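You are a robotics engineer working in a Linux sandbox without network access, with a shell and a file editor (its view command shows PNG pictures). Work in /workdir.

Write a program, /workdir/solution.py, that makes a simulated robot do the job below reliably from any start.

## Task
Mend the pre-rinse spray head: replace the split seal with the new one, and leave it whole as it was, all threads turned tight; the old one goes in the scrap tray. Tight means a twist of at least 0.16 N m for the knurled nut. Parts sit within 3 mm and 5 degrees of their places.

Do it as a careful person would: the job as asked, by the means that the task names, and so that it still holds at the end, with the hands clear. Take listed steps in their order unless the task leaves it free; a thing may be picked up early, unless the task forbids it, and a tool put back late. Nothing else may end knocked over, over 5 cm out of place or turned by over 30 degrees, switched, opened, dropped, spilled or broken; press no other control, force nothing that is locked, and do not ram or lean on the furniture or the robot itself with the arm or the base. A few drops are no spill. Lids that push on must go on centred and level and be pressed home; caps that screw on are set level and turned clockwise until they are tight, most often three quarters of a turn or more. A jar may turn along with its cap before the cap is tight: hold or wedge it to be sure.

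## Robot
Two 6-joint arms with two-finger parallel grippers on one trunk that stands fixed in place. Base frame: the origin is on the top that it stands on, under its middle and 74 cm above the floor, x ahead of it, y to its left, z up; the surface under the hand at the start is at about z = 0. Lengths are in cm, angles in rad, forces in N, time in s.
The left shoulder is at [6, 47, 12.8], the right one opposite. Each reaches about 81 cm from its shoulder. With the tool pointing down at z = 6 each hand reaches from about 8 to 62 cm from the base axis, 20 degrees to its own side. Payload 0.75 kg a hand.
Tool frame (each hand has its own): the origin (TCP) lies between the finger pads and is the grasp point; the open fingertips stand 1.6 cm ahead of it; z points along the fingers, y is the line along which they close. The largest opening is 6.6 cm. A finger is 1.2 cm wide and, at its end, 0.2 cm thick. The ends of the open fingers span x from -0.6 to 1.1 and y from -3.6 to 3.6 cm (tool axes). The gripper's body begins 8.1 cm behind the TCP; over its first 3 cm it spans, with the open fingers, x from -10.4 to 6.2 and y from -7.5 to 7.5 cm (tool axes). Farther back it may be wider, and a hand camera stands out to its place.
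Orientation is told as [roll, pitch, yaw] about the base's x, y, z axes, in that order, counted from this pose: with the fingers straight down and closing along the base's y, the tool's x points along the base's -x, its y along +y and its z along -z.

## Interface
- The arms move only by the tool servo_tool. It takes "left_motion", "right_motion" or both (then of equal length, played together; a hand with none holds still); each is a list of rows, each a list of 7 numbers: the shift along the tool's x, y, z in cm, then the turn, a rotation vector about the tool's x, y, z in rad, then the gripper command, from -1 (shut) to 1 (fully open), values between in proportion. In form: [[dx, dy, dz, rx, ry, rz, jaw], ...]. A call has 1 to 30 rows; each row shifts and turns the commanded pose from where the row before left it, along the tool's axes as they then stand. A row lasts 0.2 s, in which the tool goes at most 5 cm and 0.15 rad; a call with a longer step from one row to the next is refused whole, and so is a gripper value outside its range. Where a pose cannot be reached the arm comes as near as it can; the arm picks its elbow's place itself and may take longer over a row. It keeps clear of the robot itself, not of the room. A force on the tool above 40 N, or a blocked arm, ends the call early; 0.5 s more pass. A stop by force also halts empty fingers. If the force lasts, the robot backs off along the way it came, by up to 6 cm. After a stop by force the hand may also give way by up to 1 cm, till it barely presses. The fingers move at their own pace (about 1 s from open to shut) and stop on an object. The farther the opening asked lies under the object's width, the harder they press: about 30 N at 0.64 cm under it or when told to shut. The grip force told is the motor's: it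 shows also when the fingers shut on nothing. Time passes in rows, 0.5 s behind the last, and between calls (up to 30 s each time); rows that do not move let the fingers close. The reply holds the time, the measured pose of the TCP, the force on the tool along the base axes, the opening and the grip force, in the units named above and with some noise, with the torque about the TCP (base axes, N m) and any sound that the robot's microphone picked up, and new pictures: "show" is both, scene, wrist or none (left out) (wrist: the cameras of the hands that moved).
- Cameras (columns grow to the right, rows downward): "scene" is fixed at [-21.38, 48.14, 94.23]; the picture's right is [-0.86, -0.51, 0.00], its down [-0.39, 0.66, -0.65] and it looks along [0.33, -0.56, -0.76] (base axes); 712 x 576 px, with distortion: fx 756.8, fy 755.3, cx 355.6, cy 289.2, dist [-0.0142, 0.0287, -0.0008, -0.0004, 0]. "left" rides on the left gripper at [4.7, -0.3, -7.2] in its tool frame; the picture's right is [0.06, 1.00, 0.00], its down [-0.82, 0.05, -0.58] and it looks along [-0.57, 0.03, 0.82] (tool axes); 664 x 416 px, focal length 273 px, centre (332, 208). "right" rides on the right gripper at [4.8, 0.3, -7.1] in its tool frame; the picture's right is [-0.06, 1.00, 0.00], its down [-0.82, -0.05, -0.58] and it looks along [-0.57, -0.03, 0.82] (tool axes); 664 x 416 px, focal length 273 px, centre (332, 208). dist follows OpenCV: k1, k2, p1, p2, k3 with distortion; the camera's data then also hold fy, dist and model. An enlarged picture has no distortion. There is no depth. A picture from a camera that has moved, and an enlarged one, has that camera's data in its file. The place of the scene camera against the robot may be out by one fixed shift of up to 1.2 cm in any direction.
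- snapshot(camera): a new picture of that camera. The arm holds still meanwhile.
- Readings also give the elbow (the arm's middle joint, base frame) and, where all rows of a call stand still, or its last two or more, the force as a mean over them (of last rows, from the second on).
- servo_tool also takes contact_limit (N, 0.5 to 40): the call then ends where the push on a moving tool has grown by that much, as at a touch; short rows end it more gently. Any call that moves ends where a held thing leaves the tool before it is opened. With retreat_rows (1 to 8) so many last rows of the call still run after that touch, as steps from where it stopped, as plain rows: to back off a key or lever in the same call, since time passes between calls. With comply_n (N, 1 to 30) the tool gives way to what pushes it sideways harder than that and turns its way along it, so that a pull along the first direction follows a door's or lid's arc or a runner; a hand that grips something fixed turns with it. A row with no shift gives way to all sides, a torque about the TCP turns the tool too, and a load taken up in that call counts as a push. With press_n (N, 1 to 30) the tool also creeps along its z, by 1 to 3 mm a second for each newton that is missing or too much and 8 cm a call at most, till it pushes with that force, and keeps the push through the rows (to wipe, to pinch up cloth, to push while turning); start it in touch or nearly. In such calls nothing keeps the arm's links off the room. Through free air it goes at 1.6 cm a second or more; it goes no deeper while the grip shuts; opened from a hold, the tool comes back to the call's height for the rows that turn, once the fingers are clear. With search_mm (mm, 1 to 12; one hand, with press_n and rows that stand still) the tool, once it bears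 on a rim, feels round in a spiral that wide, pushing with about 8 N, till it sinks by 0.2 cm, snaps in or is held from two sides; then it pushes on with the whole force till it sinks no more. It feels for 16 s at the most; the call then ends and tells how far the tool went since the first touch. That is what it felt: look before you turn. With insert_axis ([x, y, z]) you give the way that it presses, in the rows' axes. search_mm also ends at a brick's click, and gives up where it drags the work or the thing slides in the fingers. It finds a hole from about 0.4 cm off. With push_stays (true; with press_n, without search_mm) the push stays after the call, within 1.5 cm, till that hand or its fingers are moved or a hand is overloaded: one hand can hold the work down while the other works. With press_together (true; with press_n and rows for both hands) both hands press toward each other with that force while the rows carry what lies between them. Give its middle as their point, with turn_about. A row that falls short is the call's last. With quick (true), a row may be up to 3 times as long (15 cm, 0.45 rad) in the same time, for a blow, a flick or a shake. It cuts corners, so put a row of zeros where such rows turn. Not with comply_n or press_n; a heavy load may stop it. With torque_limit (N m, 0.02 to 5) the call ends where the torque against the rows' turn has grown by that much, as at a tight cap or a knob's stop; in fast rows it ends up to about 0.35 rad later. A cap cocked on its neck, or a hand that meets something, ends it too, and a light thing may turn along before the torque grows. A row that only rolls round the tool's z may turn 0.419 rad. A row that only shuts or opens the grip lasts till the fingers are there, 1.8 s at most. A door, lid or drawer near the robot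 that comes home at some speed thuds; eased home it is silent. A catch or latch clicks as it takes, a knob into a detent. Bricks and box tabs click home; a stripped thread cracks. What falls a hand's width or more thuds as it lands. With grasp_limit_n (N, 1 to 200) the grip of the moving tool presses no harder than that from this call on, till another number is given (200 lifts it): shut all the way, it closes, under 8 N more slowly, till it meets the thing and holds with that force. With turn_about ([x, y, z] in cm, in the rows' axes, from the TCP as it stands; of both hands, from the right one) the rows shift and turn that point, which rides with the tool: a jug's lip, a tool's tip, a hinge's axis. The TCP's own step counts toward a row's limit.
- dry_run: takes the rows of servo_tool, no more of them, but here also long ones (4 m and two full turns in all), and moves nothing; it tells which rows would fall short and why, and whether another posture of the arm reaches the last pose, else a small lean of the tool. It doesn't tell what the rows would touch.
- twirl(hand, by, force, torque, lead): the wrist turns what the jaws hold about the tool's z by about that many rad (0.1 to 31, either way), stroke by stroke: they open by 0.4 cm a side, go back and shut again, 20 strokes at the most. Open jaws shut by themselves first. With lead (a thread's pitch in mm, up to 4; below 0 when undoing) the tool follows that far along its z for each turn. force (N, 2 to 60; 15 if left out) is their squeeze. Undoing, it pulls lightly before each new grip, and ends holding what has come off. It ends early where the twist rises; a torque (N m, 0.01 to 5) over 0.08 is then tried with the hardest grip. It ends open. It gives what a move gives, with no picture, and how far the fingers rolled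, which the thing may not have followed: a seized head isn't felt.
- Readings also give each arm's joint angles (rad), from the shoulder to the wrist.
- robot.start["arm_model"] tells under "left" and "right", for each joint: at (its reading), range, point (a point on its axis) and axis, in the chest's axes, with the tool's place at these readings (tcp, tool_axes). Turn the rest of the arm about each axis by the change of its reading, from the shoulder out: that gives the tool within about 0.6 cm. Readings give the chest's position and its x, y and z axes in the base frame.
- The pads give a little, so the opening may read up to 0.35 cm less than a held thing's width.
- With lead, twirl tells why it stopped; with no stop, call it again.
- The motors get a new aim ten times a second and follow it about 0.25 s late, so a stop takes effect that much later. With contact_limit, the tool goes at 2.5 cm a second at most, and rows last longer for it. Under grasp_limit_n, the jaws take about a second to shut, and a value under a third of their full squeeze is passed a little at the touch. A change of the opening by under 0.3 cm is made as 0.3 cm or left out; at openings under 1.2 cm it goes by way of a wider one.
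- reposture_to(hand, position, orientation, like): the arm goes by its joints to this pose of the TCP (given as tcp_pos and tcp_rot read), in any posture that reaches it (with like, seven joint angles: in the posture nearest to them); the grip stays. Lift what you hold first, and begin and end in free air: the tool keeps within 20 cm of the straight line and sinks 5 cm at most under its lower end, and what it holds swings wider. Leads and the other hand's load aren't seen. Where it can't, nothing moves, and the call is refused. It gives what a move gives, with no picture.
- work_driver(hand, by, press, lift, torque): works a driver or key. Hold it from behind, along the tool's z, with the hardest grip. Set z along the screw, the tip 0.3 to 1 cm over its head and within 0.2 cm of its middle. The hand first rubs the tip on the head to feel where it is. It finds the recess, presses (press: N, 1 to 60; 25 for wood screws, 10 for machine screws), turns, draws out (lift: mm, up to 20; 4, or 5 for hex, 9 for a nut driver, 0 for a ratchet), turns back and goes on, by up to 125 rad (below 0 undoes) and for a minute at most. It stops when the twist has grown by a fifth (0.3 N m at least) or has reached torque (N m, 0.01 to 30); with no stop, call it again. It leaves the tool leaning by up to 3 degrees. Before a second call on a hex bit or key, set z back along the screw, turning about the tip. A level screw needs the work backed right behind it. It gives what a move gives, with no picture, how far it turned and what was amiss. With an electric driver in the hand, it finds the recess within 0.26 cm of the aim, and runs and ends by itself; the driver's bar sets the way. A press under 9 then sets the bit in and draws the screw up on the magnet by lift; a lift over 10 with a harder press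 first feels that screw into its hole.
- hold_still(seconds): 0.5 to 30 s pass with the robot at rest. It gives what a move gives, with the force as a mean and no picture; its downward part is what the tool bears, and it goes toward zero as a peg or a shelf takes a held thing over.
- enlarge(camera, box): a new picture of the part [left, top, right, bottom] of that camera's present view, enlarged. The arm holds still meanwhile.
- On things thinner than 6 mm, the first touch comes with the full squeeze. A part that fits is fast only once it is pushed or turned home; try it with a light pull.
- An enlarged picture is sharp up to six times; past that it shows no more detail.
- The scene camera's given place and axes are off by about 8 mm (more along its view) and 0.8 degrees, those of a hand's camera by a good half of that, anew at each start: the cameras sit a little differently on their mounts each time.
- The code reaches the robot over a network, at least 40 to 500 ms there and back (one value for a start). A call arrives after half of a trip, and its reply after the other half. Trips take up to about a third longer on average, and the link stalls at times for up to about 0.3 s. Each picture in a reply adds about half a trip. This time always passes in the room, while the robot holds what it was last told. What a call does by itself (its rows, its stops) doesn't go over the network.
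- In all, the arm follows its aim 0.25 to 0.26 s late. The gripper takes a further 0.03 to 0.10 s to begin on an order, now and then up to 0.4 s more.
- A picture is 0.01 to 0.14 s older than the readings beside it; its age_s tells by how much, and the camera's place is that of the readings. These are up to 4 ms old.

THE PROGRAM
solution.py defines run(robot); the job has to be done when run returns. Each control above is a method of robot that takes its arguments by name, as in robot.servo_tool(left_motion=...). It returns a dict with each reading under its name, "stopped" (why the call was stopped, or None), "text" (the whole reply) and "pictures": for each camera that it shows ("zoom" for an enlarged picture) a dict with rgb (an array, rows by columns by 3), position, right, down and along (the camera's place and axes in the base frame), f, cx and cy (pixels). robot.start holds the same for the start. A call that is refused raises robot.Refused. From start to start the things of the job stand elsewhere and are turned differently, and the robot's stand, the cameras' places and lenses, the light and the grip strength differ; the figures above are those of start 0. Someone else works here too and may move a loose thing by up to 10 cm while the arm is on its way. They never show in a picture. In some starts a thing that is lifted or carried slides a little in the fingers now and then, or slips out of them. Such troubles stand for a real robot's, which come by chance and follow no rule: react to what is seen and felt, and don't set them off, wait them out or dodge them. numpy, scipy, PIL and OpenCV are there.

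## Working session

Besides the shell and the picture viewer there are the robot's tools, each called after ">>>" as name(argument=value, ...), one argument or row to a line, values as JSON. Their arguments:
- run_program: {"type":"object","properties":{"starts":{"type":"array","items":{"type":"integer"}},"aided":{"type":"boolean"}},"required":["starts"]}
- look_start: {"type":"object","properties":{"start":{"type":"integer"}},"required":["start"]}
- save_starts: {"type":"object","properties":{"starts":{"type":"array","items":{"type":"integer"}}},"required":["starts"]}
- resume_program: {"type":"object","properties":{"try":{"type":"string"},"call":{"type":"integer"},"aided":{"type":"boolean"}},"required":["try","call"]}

Start 0 reads:
clock: 0.0
left_tcp_pos: [39.68, 46.97, 29.7]
left_tcp_rot: [0.002, 0.012, 0.002]
left_force: [0.0, 0.7, 0.4]
left_wrist_torque: [-0.02, -0.01, -0.03]
left_grip_width: 6.59
left_grasp_force: 0.0
left_joint angles: [0.002, -0.042, 0.0, 1.389, -0.002, 1.806, 0.003]
left_elbow: [10.71, 47.01, 43.01]
right_tcp_pos: [28.81, -30.34, 30.27]
right_tcp_rot: [-0.005, 0.007, 0.001]
right_force: [0.2, 0.8, -0.6]
right_wrist_torque: [0.01, -0.01, 0.01]
right_grip_width: 6.59
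right_grasp_force: 0.0
right_joint angles: [0.632, -0.222, 0.0, 1.562, 0.0, 1.812, 0.628]
right_elbow: [5.39, -47.5, 43.4]
chest position: [-0.0, -0.0, 12.78]
chest axes: [[1.0, 0.0004, 0.0], [-0.0004, 1.0, 0.0], [0.0, 0.0, 1.0]]
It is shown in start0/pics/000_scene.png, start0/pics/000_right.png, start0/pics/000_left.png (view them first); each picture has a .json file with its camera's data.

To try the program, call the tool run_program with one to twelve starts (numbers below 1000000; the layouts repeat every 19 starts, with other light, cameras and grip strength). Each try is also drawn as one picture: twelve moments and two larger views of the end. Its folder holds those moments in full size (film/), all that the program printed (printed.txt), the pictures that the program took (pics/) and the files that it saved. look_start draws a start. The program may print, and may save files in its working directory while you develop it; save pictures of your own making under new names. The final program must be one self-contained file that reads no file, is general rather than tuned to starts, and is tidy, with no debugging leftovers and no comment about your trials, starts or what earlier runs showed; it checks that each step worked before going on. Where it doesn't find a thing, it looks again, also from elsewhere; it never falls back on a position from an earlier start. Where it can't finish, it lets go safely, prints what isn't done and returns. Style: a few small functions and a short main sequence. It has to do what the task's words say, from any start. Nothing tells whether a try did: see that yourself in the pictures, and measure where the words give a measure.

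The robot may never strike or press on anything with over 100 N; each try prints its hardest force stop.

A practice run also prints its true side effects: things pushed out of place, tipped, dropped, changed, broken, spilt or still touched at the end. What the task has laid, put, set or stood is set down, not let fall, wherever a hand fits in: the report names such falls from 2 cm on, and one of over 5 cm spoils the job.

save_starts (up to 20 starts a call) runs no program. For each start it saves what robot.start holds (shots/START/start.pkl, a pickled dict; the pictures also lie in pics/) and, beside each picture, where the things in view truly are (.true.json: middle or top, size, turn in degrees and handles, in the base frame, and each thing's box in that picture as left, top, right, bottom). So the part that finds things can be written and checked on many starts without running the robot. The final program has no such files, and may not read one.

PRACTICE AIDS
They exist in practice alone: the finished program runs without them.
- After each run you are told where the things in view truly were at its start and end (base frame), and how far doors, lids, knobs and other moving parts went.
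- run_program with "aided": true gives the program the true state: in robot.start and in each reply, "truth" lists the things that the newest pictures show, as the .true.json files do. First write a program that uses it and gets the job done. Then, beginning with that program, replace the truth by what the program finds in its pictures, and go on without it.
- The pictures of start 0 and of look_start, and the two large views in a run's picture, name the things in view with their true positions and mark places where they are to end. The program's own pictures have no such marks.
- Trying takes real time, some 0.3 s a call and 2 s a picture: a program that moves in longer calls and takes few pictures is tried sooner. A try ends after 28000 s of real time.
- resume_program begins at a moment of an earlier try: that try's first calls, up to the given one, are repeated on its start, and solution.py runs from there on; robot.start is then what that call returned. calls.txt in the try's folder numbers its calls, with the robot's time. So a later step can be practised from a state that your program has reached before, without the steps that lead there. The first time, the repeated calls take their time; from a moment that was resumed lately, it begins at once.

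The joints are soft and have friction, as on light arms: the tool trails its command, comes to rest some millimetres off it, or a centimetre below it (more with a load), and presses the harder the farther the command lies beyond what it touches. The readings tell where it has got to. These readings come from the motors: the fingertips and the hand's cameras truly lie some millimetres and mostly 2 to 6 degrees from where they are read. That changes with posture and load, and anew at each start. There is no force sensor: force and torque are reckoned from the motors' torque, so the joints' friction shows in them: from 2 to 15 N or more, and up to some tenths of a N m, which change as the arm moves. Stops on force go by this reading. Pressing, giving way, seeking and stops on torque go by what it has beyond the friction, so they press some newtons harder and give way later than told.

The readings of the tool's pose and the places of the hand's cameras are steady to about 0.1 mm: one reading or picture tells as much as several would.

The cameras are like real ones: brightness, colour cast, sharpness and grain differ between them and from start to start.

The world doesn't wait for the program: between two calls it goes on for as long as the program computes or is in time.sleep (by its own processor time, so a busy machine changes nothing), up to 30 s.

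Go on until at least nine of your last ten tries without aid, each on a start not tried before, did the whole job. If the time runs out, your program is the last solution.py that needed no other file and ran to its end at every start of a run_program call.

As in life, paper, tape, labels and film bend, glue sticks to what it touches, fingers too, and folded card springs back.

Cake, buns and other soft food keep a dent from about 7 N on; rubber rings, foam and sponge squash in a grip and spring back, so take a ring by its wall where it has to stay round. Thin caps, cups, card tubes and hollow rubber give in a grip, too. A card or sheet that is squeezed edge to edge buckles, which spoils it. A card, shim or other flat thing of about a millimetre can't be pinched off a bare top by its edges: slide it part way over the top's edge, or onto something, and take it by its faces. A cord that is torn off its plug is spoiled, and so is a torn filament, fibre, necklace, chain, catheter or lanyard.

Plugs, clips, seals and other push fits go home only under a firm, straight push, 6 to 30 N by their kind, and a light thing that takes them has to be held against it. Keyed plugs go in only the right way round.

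```bash
cd /workdir; ls -laR . | head -50; cat start0/pics/*.json; nproc; free -g; python3 -V
```

```text
.:
total 16
drwxr-xr-x  4 agent agent 4096 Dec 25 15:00 .
drwxr-xr-x 22 root  root  4096 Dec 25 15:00 ..
drwxr-xr-x  2 agent agent 4096 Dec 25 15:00 pics
drwxr-xr-x  3 agent agent 4096 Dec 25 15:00 start0

./pics:
total 8
drwxr-xr-x 2 agent agent 4096 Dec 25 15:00 .
drwxr-xr-x 4 agent agent 4096 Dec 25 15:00 ..

./start0:
total 12
drwxr-xr-x 3 agent agent 4096 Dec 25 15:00 .
drwxr-xr-x 4 agent agent 4096 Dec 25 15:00 ..
drwxr-xr-x 2 agent agent 4096 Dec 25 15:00 pics

./start0/pics:
total 1268
drwxr-xr-x 2 agent agent   4096 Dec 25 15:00 .
drwxr-xr-x 3 agent agent   4096 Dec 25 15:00 ..
-rw-r--r-- 1 agent agent    193 Jan  1  1970 000_left.json
-rw-r--r-- 1 agent agent 331771 Jan  1  1970 000_left.png
-rw-r--r-- 1 agent agent    196 Jan  1  1970 000_right.json
-rw-r--r-- 1 agent agent 405773 Jan  1  1970 000_right.png
-rw-r--r-- 1 agent agent    277 Jan  1  1970 000_scene.json
-rw-r--r-- 1 agent agent 534256 Jan  1  1970 000_scene.png
{"position": [34.93, 46.73, 36.77], "right": [-0.0621, 0.9981, 0.0025], "down": [0.822, 0.0498, 0.5674], "along": [0.5661, 0.0373, -0.8234], "f": 272.7, "cx": 332.0, "cy": 208.0, "age_s": 0.11}{"position": [24.11, -30.1, 37.54], "right": [0.0576, 0.9983, -0.0053], "down": [0.8189, -0.0441, 0.5721], "along": [0.571, -0.0373, -0.8202], "f": 272.7, "cx": 332.0, "cy": 208.0, "age_s": 0.118}{"position": [-21.38, 48.14, 94.23], "right": [-0.8618, -0.5072, 0.0], "down": [-0.3858, 0.6555, -0.6492], "along": [0.3293, -0.5595, -0.7606], "f": 756.8, "cx": 355.6, "cy": 289.2, "fy": 755.3, "dist": [-0.0142, 0.0287, -0.0008, -0.0004, 0], "model": "radial", "age_s": 0.094}2
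               total        used        free      shared  buff/cache   available
Mem:               3           0           3           0           0           3
Swap:              0           0           0
Python 3.13.15
```

View /workdir/start0/pics/000_scene.png

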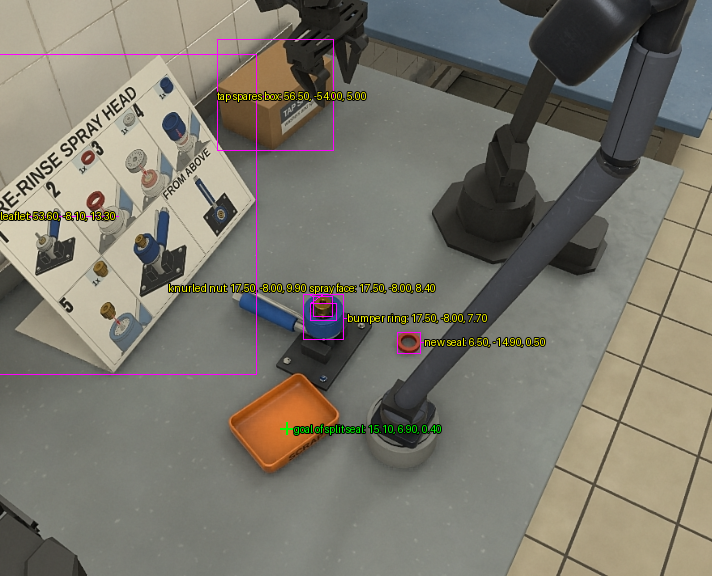

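View /workdir/start0/pics/000_right.png

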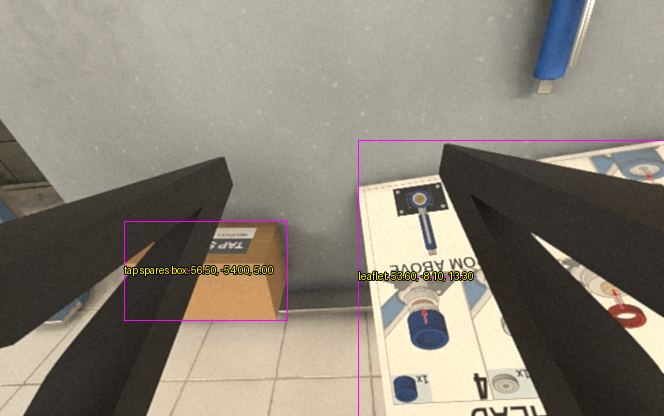

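View /workdir/start0/pics/000_left.png

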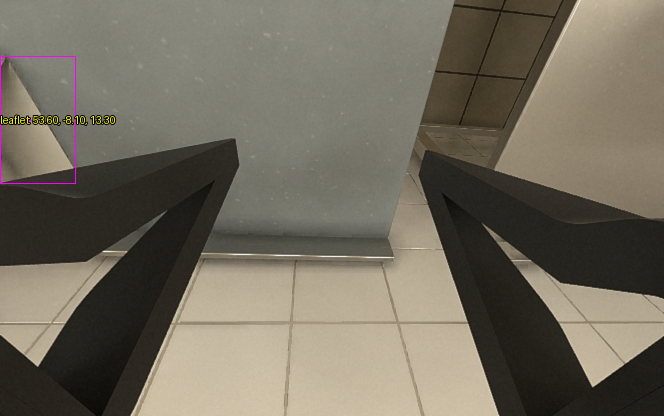

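>>> save_starts(
  starts=[0,1,2,3,4,5,6,7,8,9,10,11,12,13,14,15,16,17,18],
)

```text
shots/0: start.pkl, pics/000_scene.true.json, pics/000_right.true.json, pics/000_left.true.json
shots/1: start.pkl, pics/000_scene.true.json, pics/000_right.true.json, pics/000_left.true.json
shots/2: start.pkl, pics/000_scene.true.json, pics/000_right.true.json, pics/000_left.true.json
shots/3: start.pkl, pics/000_scene.true.json, pics/000_right.true.json, pics/000_left.true.json
shots/4: start.pkl, pics/000_scene.true.json, pics/000_right.true.json, pics/000_left.true.json
shots/5: start.pkl, pics/000_scene.true.json, pics/000_right.true.json, pics/000_left.true.json
shots/6: start.pkl, pics/000_scene.true.json, pics/000_right.true.json, pics/000_left.true.json
shots/7: start.pkl, pics/000_scene.true.json, pics/000_right.true.json, pics/000_left.true.json
shots/8: start.pkl, pics/000_scene.true.json, pics/000_right.true.json, pics/000_left.true.json
shots/9: start.pkl, pics/000_scene.true.json, pics/000_right.true.json, pics/000_left.true.json
shots/10: start.pkl, pics/000_scene.true.json, pics/000_right.true.json, pics/000_left.true.json
shots/11: start.pkl, pics/000_scene.true.json, pics/000_right.true.json, pics/000_left.true.json
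shots/12: start.pkl, pics/000_scene.true.json, pics/000_right.true.json, pics/000_left.true.json
shots/13: start.pkl, pics/000_scene.true.json, pics/000_right.true.json, pics/000_left.true.json
shots/14: start.pkl, pics/000_scene.true.json, pics/000_right.true.json, pics/000_left.true.json
shots/15: start.pkl, pics/000_scene.true.json, pics/000_right.true.json, pics/000_left.true.json
shots/16: start.pkl, pics/000_scene.true.json, pics/000_right.true.json, pics/000_left.true.json
shots/17: start.pkl, pics/000_scene.true.json, pics/000_right.true.json, pics/000_left.true.json
shots/18: start.pkl, pics/000_scene.true.json, pics/000_right.true.json, pics/000_left.true.json
```

>>> look_start(
  start=1,
)

```text
clock: 0.0
left_tcp_pos: [28.95, 30.19, 33.98]
left_tcp_rot: [0.003, 0.007, -0.002]
left_force: [0.3, 0.2, -0.7]
left_wrist_torque: [-0.02, -0.04, -0.01]
left_grip_width: 6.6
left_grasp_force: 0.0
left_joint angles: [0.632, -0.178, 0.0, 1.388, 0.002, 1.941, 0.628]
left_elbow: [6.41, 46.7, 43.4]
right_tcp_pos: [30.07, -47.01, 32.65]
right_tcp_rot: [0.002, 0.007, 0.002]
right_force: [-0.6, -0.3, 0.3]
right_wrist_torque: [-0.04, 0.05, 0.02]
right_grip_width: 6.6
right_grasp_force: 0.1
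right_joint angles: [-0.002, -0.335, 0.0, 1.583, 0.002, 1.901, -0.003]
right_elbow: [1.81, -47.0, 43.12]
chest position: [0.0, -0.03, 12.8]
chest axes: [[1.0, 0.0, 0.0], [0.0, 1.0, 0.0], [0.0, 0.0, 1.0]]
pictures: runs/002_start1/pics/000_scene.png, runs/002_start1/pics/000_right.png, runs/002_start1/pics/000_left.png
```

```bash
cd /workdir; ls -R shots/0; cat shots/0/pics/000_scene.true.json; python3 -c "
import pickle
d=pickle.load(open('shots/0/start.pkl','rb'))
for k,v in d.items():
    if k=='pictures':
        for c,p in v.items(): print(c,{a:(b if a!='rgb' else b.shape) for a,b in p.items()})
    else: print(k,':',v)
"; pip list 2>/dev/null
```

```text
shots/0:
pics
start.pkl

shots/0/pics:
000_left.json
000_left.png
000_left.true.json
000_right.json
000_right.png
000_right.true.json
000_scene.json
000_scene.png
000_scene.true.json
{"time_s": 0.0, "things": [{"name": "new seal", "centre": [6.5, -14.9, 0.5], "size": [3.6, 3.6, 0.9], "yaw": -117.0, "tilt": 0, "foot_top_z": [0.0, 0.9], "box": [397, 332, 420, 353]}, {"name": "spray face", "centre": [17.5, -8.0, 8.4], "size": [4.7, 4.7, 1.0], "yaw": -90.0, "tilt": 0, "foot_top_z": [7.9, 8.9], "box": [310, 303, 336, 320]}, {"name": "bumper ring", "centre": [17.5, -8.0, 7.7], "size": [5.8, 5.8, 3.4], "yaw": -90.0, "tilt": 0, "foot_top_z": [6.0, 9.4], "box": [303, 294, 343, 339]}, {"name": "knurled nut", "centre": [17.5, -8.0, 9.9], "size": [2.5, 2.5, 2.1], "yaw": -90.0, "tilt": 0, "foot_top_z": [8.9, 11.0], "box": [313, 296, 332, 316]}, {"name": "spray scrap", "top": [15.1, 6.9, 0.4], "size": [12.4, 9.4], "yaw": -110.0}, {"name": "leaflet", "centre": [53.6, -8.1, 13.3], "size": [42.0, 19.3, 26.5], "yaw": -86.0, "tilt": 0, "foot_top_z": [0.0, 26.5], "box": [-4, 54, 256, 374]}, {"name": "tap spares box", "centre": [56.5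, -54.0, 5.0], "size": [20.0, 13.0, 10.0], "yaw": -95.0, "tilt": 0, "foot_top_z": [0.0, 10.0], "box": [217, 39, 333, 150]}]}stopped : None
text : clock: 0.0
left_tcp_pos: [39.68, 46.97, 29.7]
left_tcp_rot: [0.002, 0.012, 0.002]
left_force: [0.0, 0.7, 0.4]
left_wrist_torque: [-0.02, -0.01, -0.03]
left_grip_width: 6.59
left_grasp_force: 0.0
left_joint angles: [0.002, -0.042, 0.0, 1.389, -0.002, 1.806, 0.003]
left_elbow: [10.71, 47.01, 43.01]
right_tcp_pos: [28.81, -30.34, 30.27]
right_tcp_rot: [-0.005, 0.007, 0.001]
right_force: [0.2, 0.8, -0.6]
right_wrist_torque: [0.01, -0.01, 0.01]
right_grip_width: 6.59
right_grasp_force: 0.0
right_joint angles: [0.632, -0.222, 0.0, 1.562, 0.0, 1.812, 0.628]
right_elbow: [5.39, -47.5, 43.4]
chest position: [-0.0, -0.0, 12.78]
chest axes: [[1.0, 0.0004, 0.0], [-0.0004, 1.0, 0.0], [0.0, 0.0, 1.0]]
clock : 0.0
left_tcp_pos : [39.68, 46.97, 29.7]
left_tcp_rot : [0.002, 0.012, 0.002]
left_force : [0.0, 0.7, 0.4]
left_wrist_torque : [-0.02, -0.01, -0.03]
left_grip_width : 6.59
left_grasp_force : 0.0
left_joint angles : [0.002, -0.042, 0.0, 1.389, -0.002, 1.806, 0.003]
left_elbow : [10.71, 47.01, 43.01]
right_tcp_pos : [28.81, -30.34, 30.27]
right_tcp_rot : [-0.005, 0.007, 0.001]
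right_force : [0.2, 0.8, -0.6]
right_wrist_torque : [0.01, -0.01, 0.01]
right_grip_width : 6.59
right_grasp_force : 0.0
right_joint angles : [0.632, -0.222, 0.0, 1.562, 0.0, 1.812, 0.628]
right_elbow : [5.39, -47.5, 43.4]
chest position : [-0.0, -0.0, 12.78]
chest axes : [[1.0, 0.0004, 0.0], [-0.0004, 1.0, 0.0], [0.0, 0.0, 1.0]]
scene {'position': array([-21.38,  48.14,  94.23]), 'right': array([-0.8618, -0.5072,  0.    ]), 'down': array([-0.3858,  0.6555, -0.6492]), 'along': array([ 0.3293, -0.5595, -0.7606]), 'f': 756.8, 'cx': 355.6, 'cy': 289.2, 'fy': 755.3, 'dist': array([-0.0142,  0.0287, -0.0008, -0.0004,  0.    ]), 'model': 'radial', 'age_s': 0.094, 'rgb': (576, 712, 3)}
right {'position': array([ 24.11, -30.1 ,  37.54]), 'right': array([ 0.0576,  0.9983, -0.0053]), 'down': array([ 0.8189, -0.0441,  0.5721]), 'along': array([ 0.571 , -0.0373, -0.8202]), 'f': 272.7, 'cx': 332.0, 'cy': 208.0, 'age_s': 0.118, 'rgb': (416, 664, 3)}
left {'position': array([34.93, 46.73, 36.77]), 'right': array([-0.0621,  0.9981,  0.0025]), 'down': array([0.822 , 0.0498, 0.5674]), 'along': array([ 0.5661,  0.0373, -0.8234]), 'f': 272.7, 'cx': 332.0, 'cy': 208.0, 'age_s': 0.11, 'rgb': (416, 664, 3)}
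arm_model : {'left': {'at': [0.00175, -0.04206, 0.0, 1.39015, -0.00122, 1.80642, 0.00262], 'range': [[-3.05433, 3.05433], [-1.81514, 1.22173], [0.0, 0.0], [0.03491, 3.10669], [-3.05433, 3.05433], [-1.8326, 2.19911], [-3.05433, 3.05433]], 'point': [[6.0, 47.0, -4.8], [6.0, 47.0, 0.0], [6.0, 47.0, 0.0], [10.69, 46.99, 30.23], [30.2, 46.96, 34.64], [39.95, 46.94, 36.85], [39.81, 46.95, 26.38]], 'axis': [[0.0, 0.0, -1.0], [0.0018, 1.0, 0.0], [0.0, 0.0, 0.0], [0.0018, 1.0, 0.0], [-0.9753, 0.0018, -0.2208], [0.0015, 1.0, 0.0013], [0.0129, -0.0013, 0.9999]], 'slides': [False, False, False, False, False, False, False], 'tcp': [39.7, 46.96, 16.88], 'tool_axes': [[-0.9999, -0.002, 0.0121], [-0.002, 1.0, 0.0013], [-0.0121, 0.0013, -0.9999]]}, 'right': {'at': [0.63094, -0.22201, 0.0, 1.56172, -0.00035, 1.81078, 0.62832], 'range': [[-3.05433, 3.05433], [-1.81514, 1.22173], [0.0, 0.0], [0.03491, 3.10669], [-3.05433, 3.05433], [-1.8326, 2.19911], [-3.05433, 3.05433]], 'point': [[6.0, -47.0, -4.8], [6.0, -47.0, 0.0], [6.0, -47.0, 0.0], [5.36, -47.47, 30.58], [21.08, -35.99, 35.16], [28.93, -30.24, 37.45], [28.86, -30.3, 26.98]], 'axis': [[0.0, 0.0, 1.0], [-0.59, 0.8074, 0.0], [0.0, 0.0, 0.0], [-0.59, 0.8074, 0.0], [0.786, 0.5743, 0.2291], [-0.5899, 0.8075, -0.0004], [-0.0069, -0.0056, -1.0]], 'slides': [False, False, False, False, False, False, False], 'tcp': [28.8, -30.35, 17.48], 'tool_axes': [[-1.0, -0.0018, 0.0062], [-0.0018, 1.0, -0.0055], [-0.0061, -0.0056, -1.0]]}}
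```

View /workdir/runs/002_start1/pics/000_scene.png

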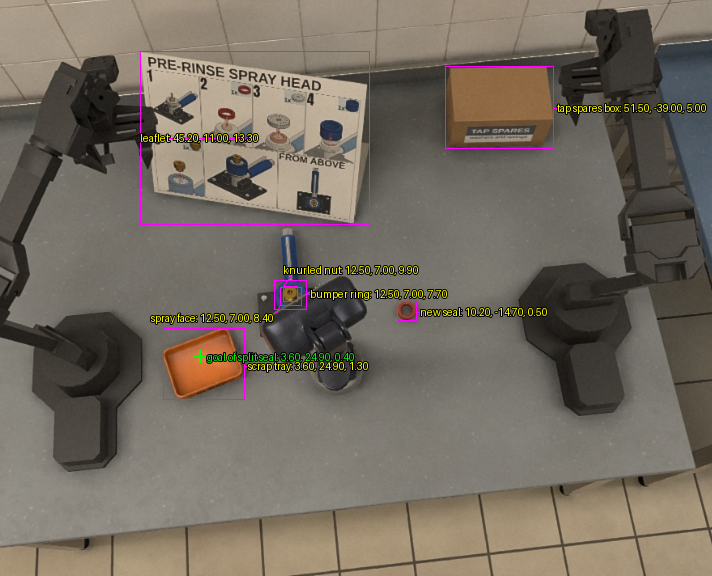

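```bash
cd /workdir; mkdir -p dev; cat > dev/sheet.py <<'E'
import pickle, json, numpy as np, cv2
ims=[]
for s in range(19):
    d=pickle.load(open(f'shots/{s}/start.pkl','rb'))
    p=d['pictures']['scene']
    t=json.load(open(f'shots/{s}/pics/000_scene.true.json'))
    print(s,'cam',p['position'],p['along'],p['f'],p['rgb'].shape,'L',d['left_tcp_pos'],'R',d['right_tcp_pos'], d['chest position'])
    for th in t['things']:
        print('    ',th['name'],th.get('centre',th.get('top')),th['size'],th['yaw'])
    im=cv2.resize(p['rgb'][...,::-1],(712,576)).copy()
    cv2.putText(im,str(s),(10,40),0,1.3,(0,255,255),3)
    ims.append(im)
ims.append(ims[0]*0)
for k in range(0,20,6):
    g=(ims[k:k+6]+[ims[0]*0]*6)[:6]
    cv2.imwrite(f'dev/sheet{k//6}.png',np.vstack([np.hstack(g[:3]),np.hstack(g[3:])]))
E
python3 dev/sheet.py
```

```text
0 cam [-21.38  48.14  94.23] [ 0.3293 -0.5595 -0.7606] 756.8 (576, 712, 3) L [39.68, 46.97, 29.7] R [28.81, -30.34, 30.27] [-0.0, -0.0, 12.78]
     new seal [6.5, -14.9, 0.5] [3.6, 3.6, 0.9] -117.0
     spray face [17.5, -8.0, 8.4] [4.7, 4.7, 1.0] -90.0
     bumper ring [17.5, -8.0, 7.7] [5.8, 5.8, 3.4] -90.0
     knurled nut [17.5, -8.0, 9.9] [2.5, 2.5, 2.1] -90.0
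     spray scrap [15.1, 6.9, 0.4] [12.4, 9.4] -110.0
     leaflet [53.6, -8.1, 13.3] [42.0, 19.3, 26.5] -86.0
     tap spares box [56.5, -54.0, 5.0] [20.0, 13.0, 10.0] -95.0
1 cam [-37.4   -1.41 139.15] [ 0.3478 -0.033  -0.937 ] 756.8 (576, 712, 3) L [28.95, 30.19, 33.98] R [30.07, -47.01, 32.65] [0.0, -0.03, 12.8]
     new seal [10.2, -14.7, 0.5] [3.6, 3.6, 0.9] 115.0
     spray face [12.5, 7.0, 8.4] [4.7, 4.7, 1.0] -90.0
     bumper ring [12.5, 7.0, 7.7] [5.8, 5.8, 3.4] -90.0
     knurled nut [12.5, 7.0, 9.9] [2.5, 2.5, 2.1] -90.0
     spray scrap [3.6, 24.9, 0.4] [12.4, 9.4] -74.0
     leaflet [45.2, 11.0, 13.3] [42.0, 19.3, 26.5] -106.0
     tap spares box [51.5, -39.0, 5.0] [20.0, 13.0, 10.0] -95.0
     scrap tray [3.6, 24.9, 1.3] [13.0, 10.0, 2.5] -74.0
2 cam [-16.03  16.01 110.38] [ 0.393  -0.0766 -0.9163] 587.4 (576, 712, 3) L [39.64, 46.94, 25.69] R [39.75, -44.6, 26.14] [-0.02, 0.01, 12.79]
     new seal [14.7, -24.7, 0.5] [3.6, 3.6, 0.9] 139.0
     spray face [12.5, -8.0, 8.4] [4.7, 4.7, 1.0] -90.0
     bumper ring [12.5, -8.0, 7.7] [5.8, 5.8, 3.4] -90.0
     knurled nut [12.5, -8.0, 9.9] [2.5, 2.5, 2.1] -90.0
     spray scrap [16.7, 8.6, 0.4] [12.4, 9.4] -112.0
     tap spares box [51.5, -54.0, 5.0] [20.0, 13.0, 10.0] -95.0
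3 cam [-13.85  -6.41  95.2 ] [ 0.3546  0.0378 -0.9342] 756.8 (576, 712, 3) L [32.84, 13.38, 25.96] R [32.84, -13.38, 25.93] [-0.01, -0.02, 12.8]
     new seal [25.4, -6.5, 0.5] [3.6, 3.6, 0.9] 41.0
     spray face [17.5, -3.0, 8.4] [4.7, 4.7, 1.0] -90.0
     bumper ring [17.5, -3.0, 7.7] [5.8, 5.8, 3.4] -90.0
     knurled nut [17.5, -3.0, 9.9] [2.5, 2.5, 2.1] -90.0
     spray scrap [13.7, 11.6, 0.4] [12.4, 9.4] -74.0
     leaflet [46.2, -8.4, 13.3] [42.0, 19.3, 26.5] -75.0
     scrap tray [13.7, 11.6, 1.3] [13.0, 10.0, 2.5] -74.0
4 cam [  3.24 -10.9   93.58] [ 0.2401  0.197  -0.9506] 702.9 (576, 712, 3) L [31.27, 16.76, 28.86] R [28.67, -4.52, 25.94] [-0.0, -0.01, 12.8]
     new seal [30.7, -15.0, 0.5] [3.6, 3.6, 0.9] 177.0
     spray face [22.5, 7.0, 8.4] [4.7, 4.7, 1.0] -90.0
     bumper ring [22.5, 7.0, 7.7] [5.8, 5.8, 3.4] -90.0
     knurled nut [22.5, 7.0, 9.9] [2.5, 2.5, 2.1] -90.0
     spray scrap [27.4, 20.9, 0.4] [12.4, 9.4] -109.0
     scrap tray [27.4, 20.9, 1.3] [13.0, 10.0, 2.5] -109.0
     leaflet [55.2, -4.3, 13.3] [42.0, 19.3, 26.5] -99.0
5 cam [ -5.89  31.58 103.39] [ 0.2059 -0.3654 -0.9078] 756.8 (576, 712, 3) L [30.03, 46.99, 32.64] R [25.42, -37.77, 35.7] [-0.02, 0.01, 12.8]
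     new seal [11.9, -28.9, 0.5] [3.6, 3.6, 0.9] 62.0
     spray face [12.5, -8.0, 8.4] [4.7, 4.7, 1.0] -90.0
     bumper ring [12.5, -8.0, 7.7] [5.8, 5.8, 3.4] -90.0
     knurled nut [12.5, -8.0, 9.9] [2.5, 2.5, 2.1] -90.0
     spray scrap [15.2, 8.3, 0.4] [12.4, 9.4] -104.0
     tap spares box [51.5, -54.0, 5.0] [20.0, 13.0, 10.0] -95.0
6 cam [ -7.17 -12.68 106.96] [ 0.1808 -0.0178 -0.9834] 577.3 (576, 712, 3) L [28.13, 21.54, 32.85] R [30.05, -46.98, 32.6] [0.0, 0.01, 12.8]
     new seal [5.5, -11.7, 0.5] [3.6, 3.6, 0.9] 90.0
     spray face [12.5, 2.0, 8.4] [4.7, 4.7, 1.0] -90.0
     bumper ring [12.5, 2.0, 7.7] [5.8, 5.8, 3.4] -90.0
     knurled nut [12.5, 2.0, 9.9] [2.5, 2.5, 2.1] -90.0
     spray scrap [6.4, 22.8, 0.4] [12.4, 9.4] -96.0
     tap spares box [51.5, -44.0, 5.0] [20.0, 13.0, 10.0] -95.0
     scrap tray [6.4, 22.8, 1.3] [13.0, 10.0, 2.5] -96.0
     leaflet [44.4, -4.4, 13.3] [42.0, 19.3, 26.5] -80.0
7 cam [ 7.38 23.49 98.51] [ 0.0785 -0.2264 -0.9709] 610.1 (576, 712, 3) L [30.17, 18.57, 30.29] R [32.78, -13.41, 25.94] [0.01, 0.03, 12.8]
     new seal [10.6, -21.4, 0.5] [3.6, 3.6, 0.9] -161.0
     spray face [22.5, 2.0, 8.4] [4.7, 4.7, 1.0] -90.0
     bumper ring [22.5, 2.0, 7.7] [5.8, 5.8, 3.4] -90.0
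     knurled nut [22.5, 2.0, 9.9] [2.5, 2.5, 2.1] -90.0
     spray scrap [14.6, 22.5, 0.4] [12.4, 9.4] -87.0
     leaflet [57.9, -2.9, 13.3] [42.0, 19.3, 26.5] -96.0
     scrap tray [14.6, 22.5, 1.3] [13.0, 10.0, 2.5] -87.0
8 cam [ 6.14  6.69 95.51] [ 0.2986 -0.0701 -0.9518] 687.5 (576, 712, 3) L [34.07, 10.03, 25.91] R [30.61, -17.78, 26.08] [-0.0, -0.01, 12.8]
     new seal [29.5, -17.4, 0.5] [3.6, 3.6, 0.9] 41.0
     spray face [27.5, -8.0, 8.4] [4.7, 4.7, 1.0] -90.0
     bumper ring [27.5, -8.0, 7.7] [5.8, 5.8, 3.4] -90.0
     knurled nut [27.5, -8.0, 9.9] [2.5, 2.5, 2.1] -90.0
     spray scrap [35.7, 22.9, 0.4] [12.4, 9.4] -97.0
     scrap tray [35.7, 22.9, 1.3] [13.0, 10.0, 2.5] -97.0
     leaflet [66.7, 0.0, 13.3] [42.0, 19.3, 26.5] -93.0
9 cam [ 5.65  5.92 99.68] [ 0.1549  0.0254 -0.9876] 536.5 (576, 712, 3) L [33.44, 11.73, 25.96] R [31.98, -15.28, 25.94] [0.0, -0.01, 12.79]
     new seal [30.3, -14.0, 0.5] [3.6, 3.6, 0.9] 179.0
     spray face [27.5, -3.0, 8.4] [4.7, 4.7, 1.0] -90.0
     bumper ring [27.5, -3.0, 7.7] [5.8, 5.8, 3.4] -90.0
     knurled nut [27.5, -3.0, 9.9] [2.5, 2.5, 2.1] -90.0
     spray scrap [18.2, 11.6, 0.4] [12.4, 9.4] -53.0
     scrap tray [18.2, 11.6, 1.3] [13.0, 10.0, 2.5] -53.0
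     leaflet [58.4, 5.7, 13.3] [42.0, 19.3, 26.5] -102.0
10 cam [ -3.8  -14.12 105.22] [ 0.3076  0.093  -0.947 ] 522.1 (576, 712, 3) L [39.66, 46.96, 25.74] R [33.81, -35.24, 26.17] [0.02, -0.01, 12.8]
     new seal [15.8, -15.7, 0.5] [3.6, 3.6, 0.9] -110.0
     spray face [22.5, -13.0, 8.4] [4.7, 4.7, 1.0] -90.0
     bumper ring [22.5, -13.0, 7.7] [5.8, 5.8, 3.4] -90.0
     knurled nut [22.5, -13.0, 9.9] [2.5, 2.5, 2.1] -90.0
     spray scrap [16.1, 6.0, 0.4] [12.4, 9.4] -91.0
     leaflet [48.2, -1.4, 13.3] [42.0, 19.3, 26.5] -72.0
     tap spares box [61.5, -59.0, 5.0] [20.0, 13.0, 10.0] -95.0
11 cam [-11.23 -16.9   99.99] [ 0.316   0.1752 -0.9324] 756.8 (576, 712, 3) L [32.96, 13.02, 26.0] R [25.99, -12.92, 29.94] [-0.0, -0.01, 12.8]
     new seal [23.6, -19.6, 0.5] [3.6, 3.6, 0.9] -61.0
     spray face [12.5, -3.0, 8.4] [4.7, 4.7, 1.0] -90.0
     bumper ring [12.5, -3.0, 7.7] [5.8, 5.8, 3.4] -90.0
     knurled nut [12.5, -3.0, 9.9] [2.5, 2.5, 2.1] -90.0
     spray scrap [7.9, 26.0, 0.4] [12.4, 9.4] -105.0
     leaflet [51.1, -8.9, 13.3] [42.0, 19.3, 26.5] -92.0
     scrap tray [7.9, 26.0, 1.3] [13.0, 10.0, 2.5] -105.0
12 cam [12.46 -4.69 98.37] [ 0.1293  0.0374 -0.9909] 583.4 (576, 712, 3) L [34.37, 8.93, 25.9] R [33.4, -25.26, 26.08] [-0.01, -0.02, 12.79]
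     new seal [20.1, -10.7, 0.5] [3.6, 3.6, 0.9] -40.0
     spray face [27.5, -13.0, 8.4] [4.7, 4.7, 1.0] -90.0
     bumper ring [27.5, -13.0, 7.7] [5.8, 5.8, 3.4] -90.0
     knurled nut [27.5, -13.0, 9.9] [2.5, 2.5, 2.1] -90.0
     spray scrap [24.1, 15.1, 0.4] [12.4, 9.4] -77.0
     scrap tray [24.1, 15.1, 1.3] [13.0, 10.0, 2.5] -77.0
     leaflet [60.9, -7.3, 13.3] [42.0, 19.3, 26.5] -96.0
13 cam [ -2.64 -19.46  95.54] [ 0.2967  0.1835 -0.9372] 655.7 (576, 712, 3) L [35.02, 5.63, 25.99] R [30.0, -18.89, 26.05] [0.0, -0.0, 12.81]
     new seal [13.5, -11.2, 0.5] [3.6, 3.6, 0.9] -158.0
     spray face [32.5, -8.0, 8.4] [4.7, 4.7, 1.0] -90.0
     bumper ring [32.5, -8.0, 7.7] [5.8, 5.8, 3.4] -90.0
     knurled nut [32.5, -8.0, 9.9] [2.5, 2.5, 2.1] -90.0
     spray scrap [22.9, 5.4, 0.4] [12.4, 9.4] -120.0
     scrap tray [22.9, 5.4, 1.3] [13.0, 10.0, 2.5] -120.0
     leaflet [59.5, -14.4, 13.3] [42.0, 19.3, 26.5] -107.0
14 cam [ -1.51  -2.94 108.72] [ 0.1949 -0.051  -0.9795] 542.4 (576, 712, 3) L [34.17, 33.62, 26.12] R [30.06, -46.97, 32.65] [0.0, -0.0, 12.8]
     new seal [12.6, -9.2, 0.5] [3.6, 3.6, 0.9] 152.0
     spray face [22.5, 2.0, 8.4] [4.7, 4.7, 1.0] -90.0
     bumper ring [22.5, 2.0, 7.7] [5.8, 5.8, 3.4] -90.0
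     knurled nut [22.5, 2.0, 9.9] [2.5, 2.5, 2.1] -90.0
     spray scrap [19.7, 31.0, 0.4] [12.4, 9.4] -116.0
     scrap tray [19.7, 31.0, 1.3] [13.0, 10.0, 2.5] -116.0
     leaflet [56.7, 3.6, 13.3] [42.0, 19.3, 26.5] -87.0
     tap spares box [61.5, -44.0, 5.0] [20.0, 13.0, 10.0] -95.0
15 cam [ 4.   -8.82 96.81] [ 0.1497  0.0254 -0.9884] 568.7 (576, 712, 3) L [28.82, 3.88, 25.89] R [30.87, -28.29, 32.7] [0.0, -0.0, 12.8]
     new seal [12.0, -19.2, 0.5] [3.6, 3.6, 0.9] -101.0
     spray face [17.5, -8.0, 8.4] [4.7, 4.7, 1.0] -90.0
     bumper ring [17.5, -8.0, 7.7] [5.8, 5.8, 3.4] -90.0
     knurled nut [17.5, -8.0, 9.9] [2.5, 2.5, 2.1] -90.0
     spray scrap [24.5, 8.8, 0.4] [12.4, 9.4] -62.0
     scrap tray [24.5, 8.8, 1.3] [13.0, 10.0, 2.5] -62.0
     leaflet [52.5, -15.8, 13.3] [42.0, 19.3, 26.5] -105.0
16 cam [-10.76   3.81  97.78] [ 0.3463  0.0996 -0.9328] 604.3 (576, 712, 3) L [30.38, 28.78, 33.35] R [28.67, -4.77, 29.33] [-0.0, -0.0, 12.79]
     new seal [33.6, 8.1, 0.5] [3.6, 3.6, 0.9] 70.0
     spray face [22.5, 2.0, 8.4] [4.7, 4.7, 1.0] -90.0
     bumper ring [22.5, 2.0, 7.7] [5.8, 5.8, 3.4] -90.0
     knurled nut [22.5, 2.0, 9.9] [2.5, 2.5, 2.1] -90.0
     spray scrap [10.4, 15.5, 0.4] [12.4, 9.4] -88.0
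     scrap tray [10.4, 15.5, 1.3] [13.0, 10.0, 2.5] -88.0
     leaflet [59.7, 12.5, 13.3] [42.0, 19.3, 26.5] -97.0
17 cam [-68.34 -77.12  86.51] [ 0.6536  0.5509 -0.5189] 746.3 (576, 712, 3) L [27.96, 38.71, 29.52] R [30.04, -47.0, 32.6] [-0.0, 0.0, 12.79]
     new seal [7.6, -13.5, 0.5] [3.6, 3.6, 0.9] 163.0
     spray face [12.5, 7.0, 8.4] [4.7, 4.7, 1.0] -90.0
     bumper ring [12.5, 7.0, 7.7] [5.8, 5.8, 3.4] -90.0
     knurled nut [12.5, 7.0, 9.9] [2.5, 2.5, 2.1] -90.0
     spray scrap [11.9, 25.7, 0.4] [12.4, 9.4] -106.0
     scrap tray [11.9, 25.7, 1.3] [13.0, 10.0, 2.5] -106.0
     tap spares box [51.5, -39.0, 5.0] [20.0, 13.0, 10.0] -95.0
     leaflet [44.4, 13.4, 13.3] [42.0, 19.3, 26.5] -104.0
18 cam [  1.12  20.99 106.69] [ 0.2801 -0.182  -0.9426] 556.3 (576, 712, 3) L [30.04, 47.04, 31.35] R [31.66, -27.42, 31.65] [-0.0, 0.0, 12.81]
     new seal [16.0, -20.8, 0.5] [3.6, 3.6, 0.9] 78.0
     spray face [22.5, -13.0, 8.4] [4.7, 4.7, 1.0] -90.0
     bumper ring [22.5, -13.0, 7.7] [5.8, 5.8, 3.4] -90.0
     knurled nut [22.5, -13.0, 9.9] [2.5, 2.5, 2.1] -90.0
     spray scrap [20.6, 10.9, 0.4] [12.4, 9.4] -56.0
     leaflet [62.2, -6.6, 13.3] [42.0, 19.3, 26.5] -89.0
```

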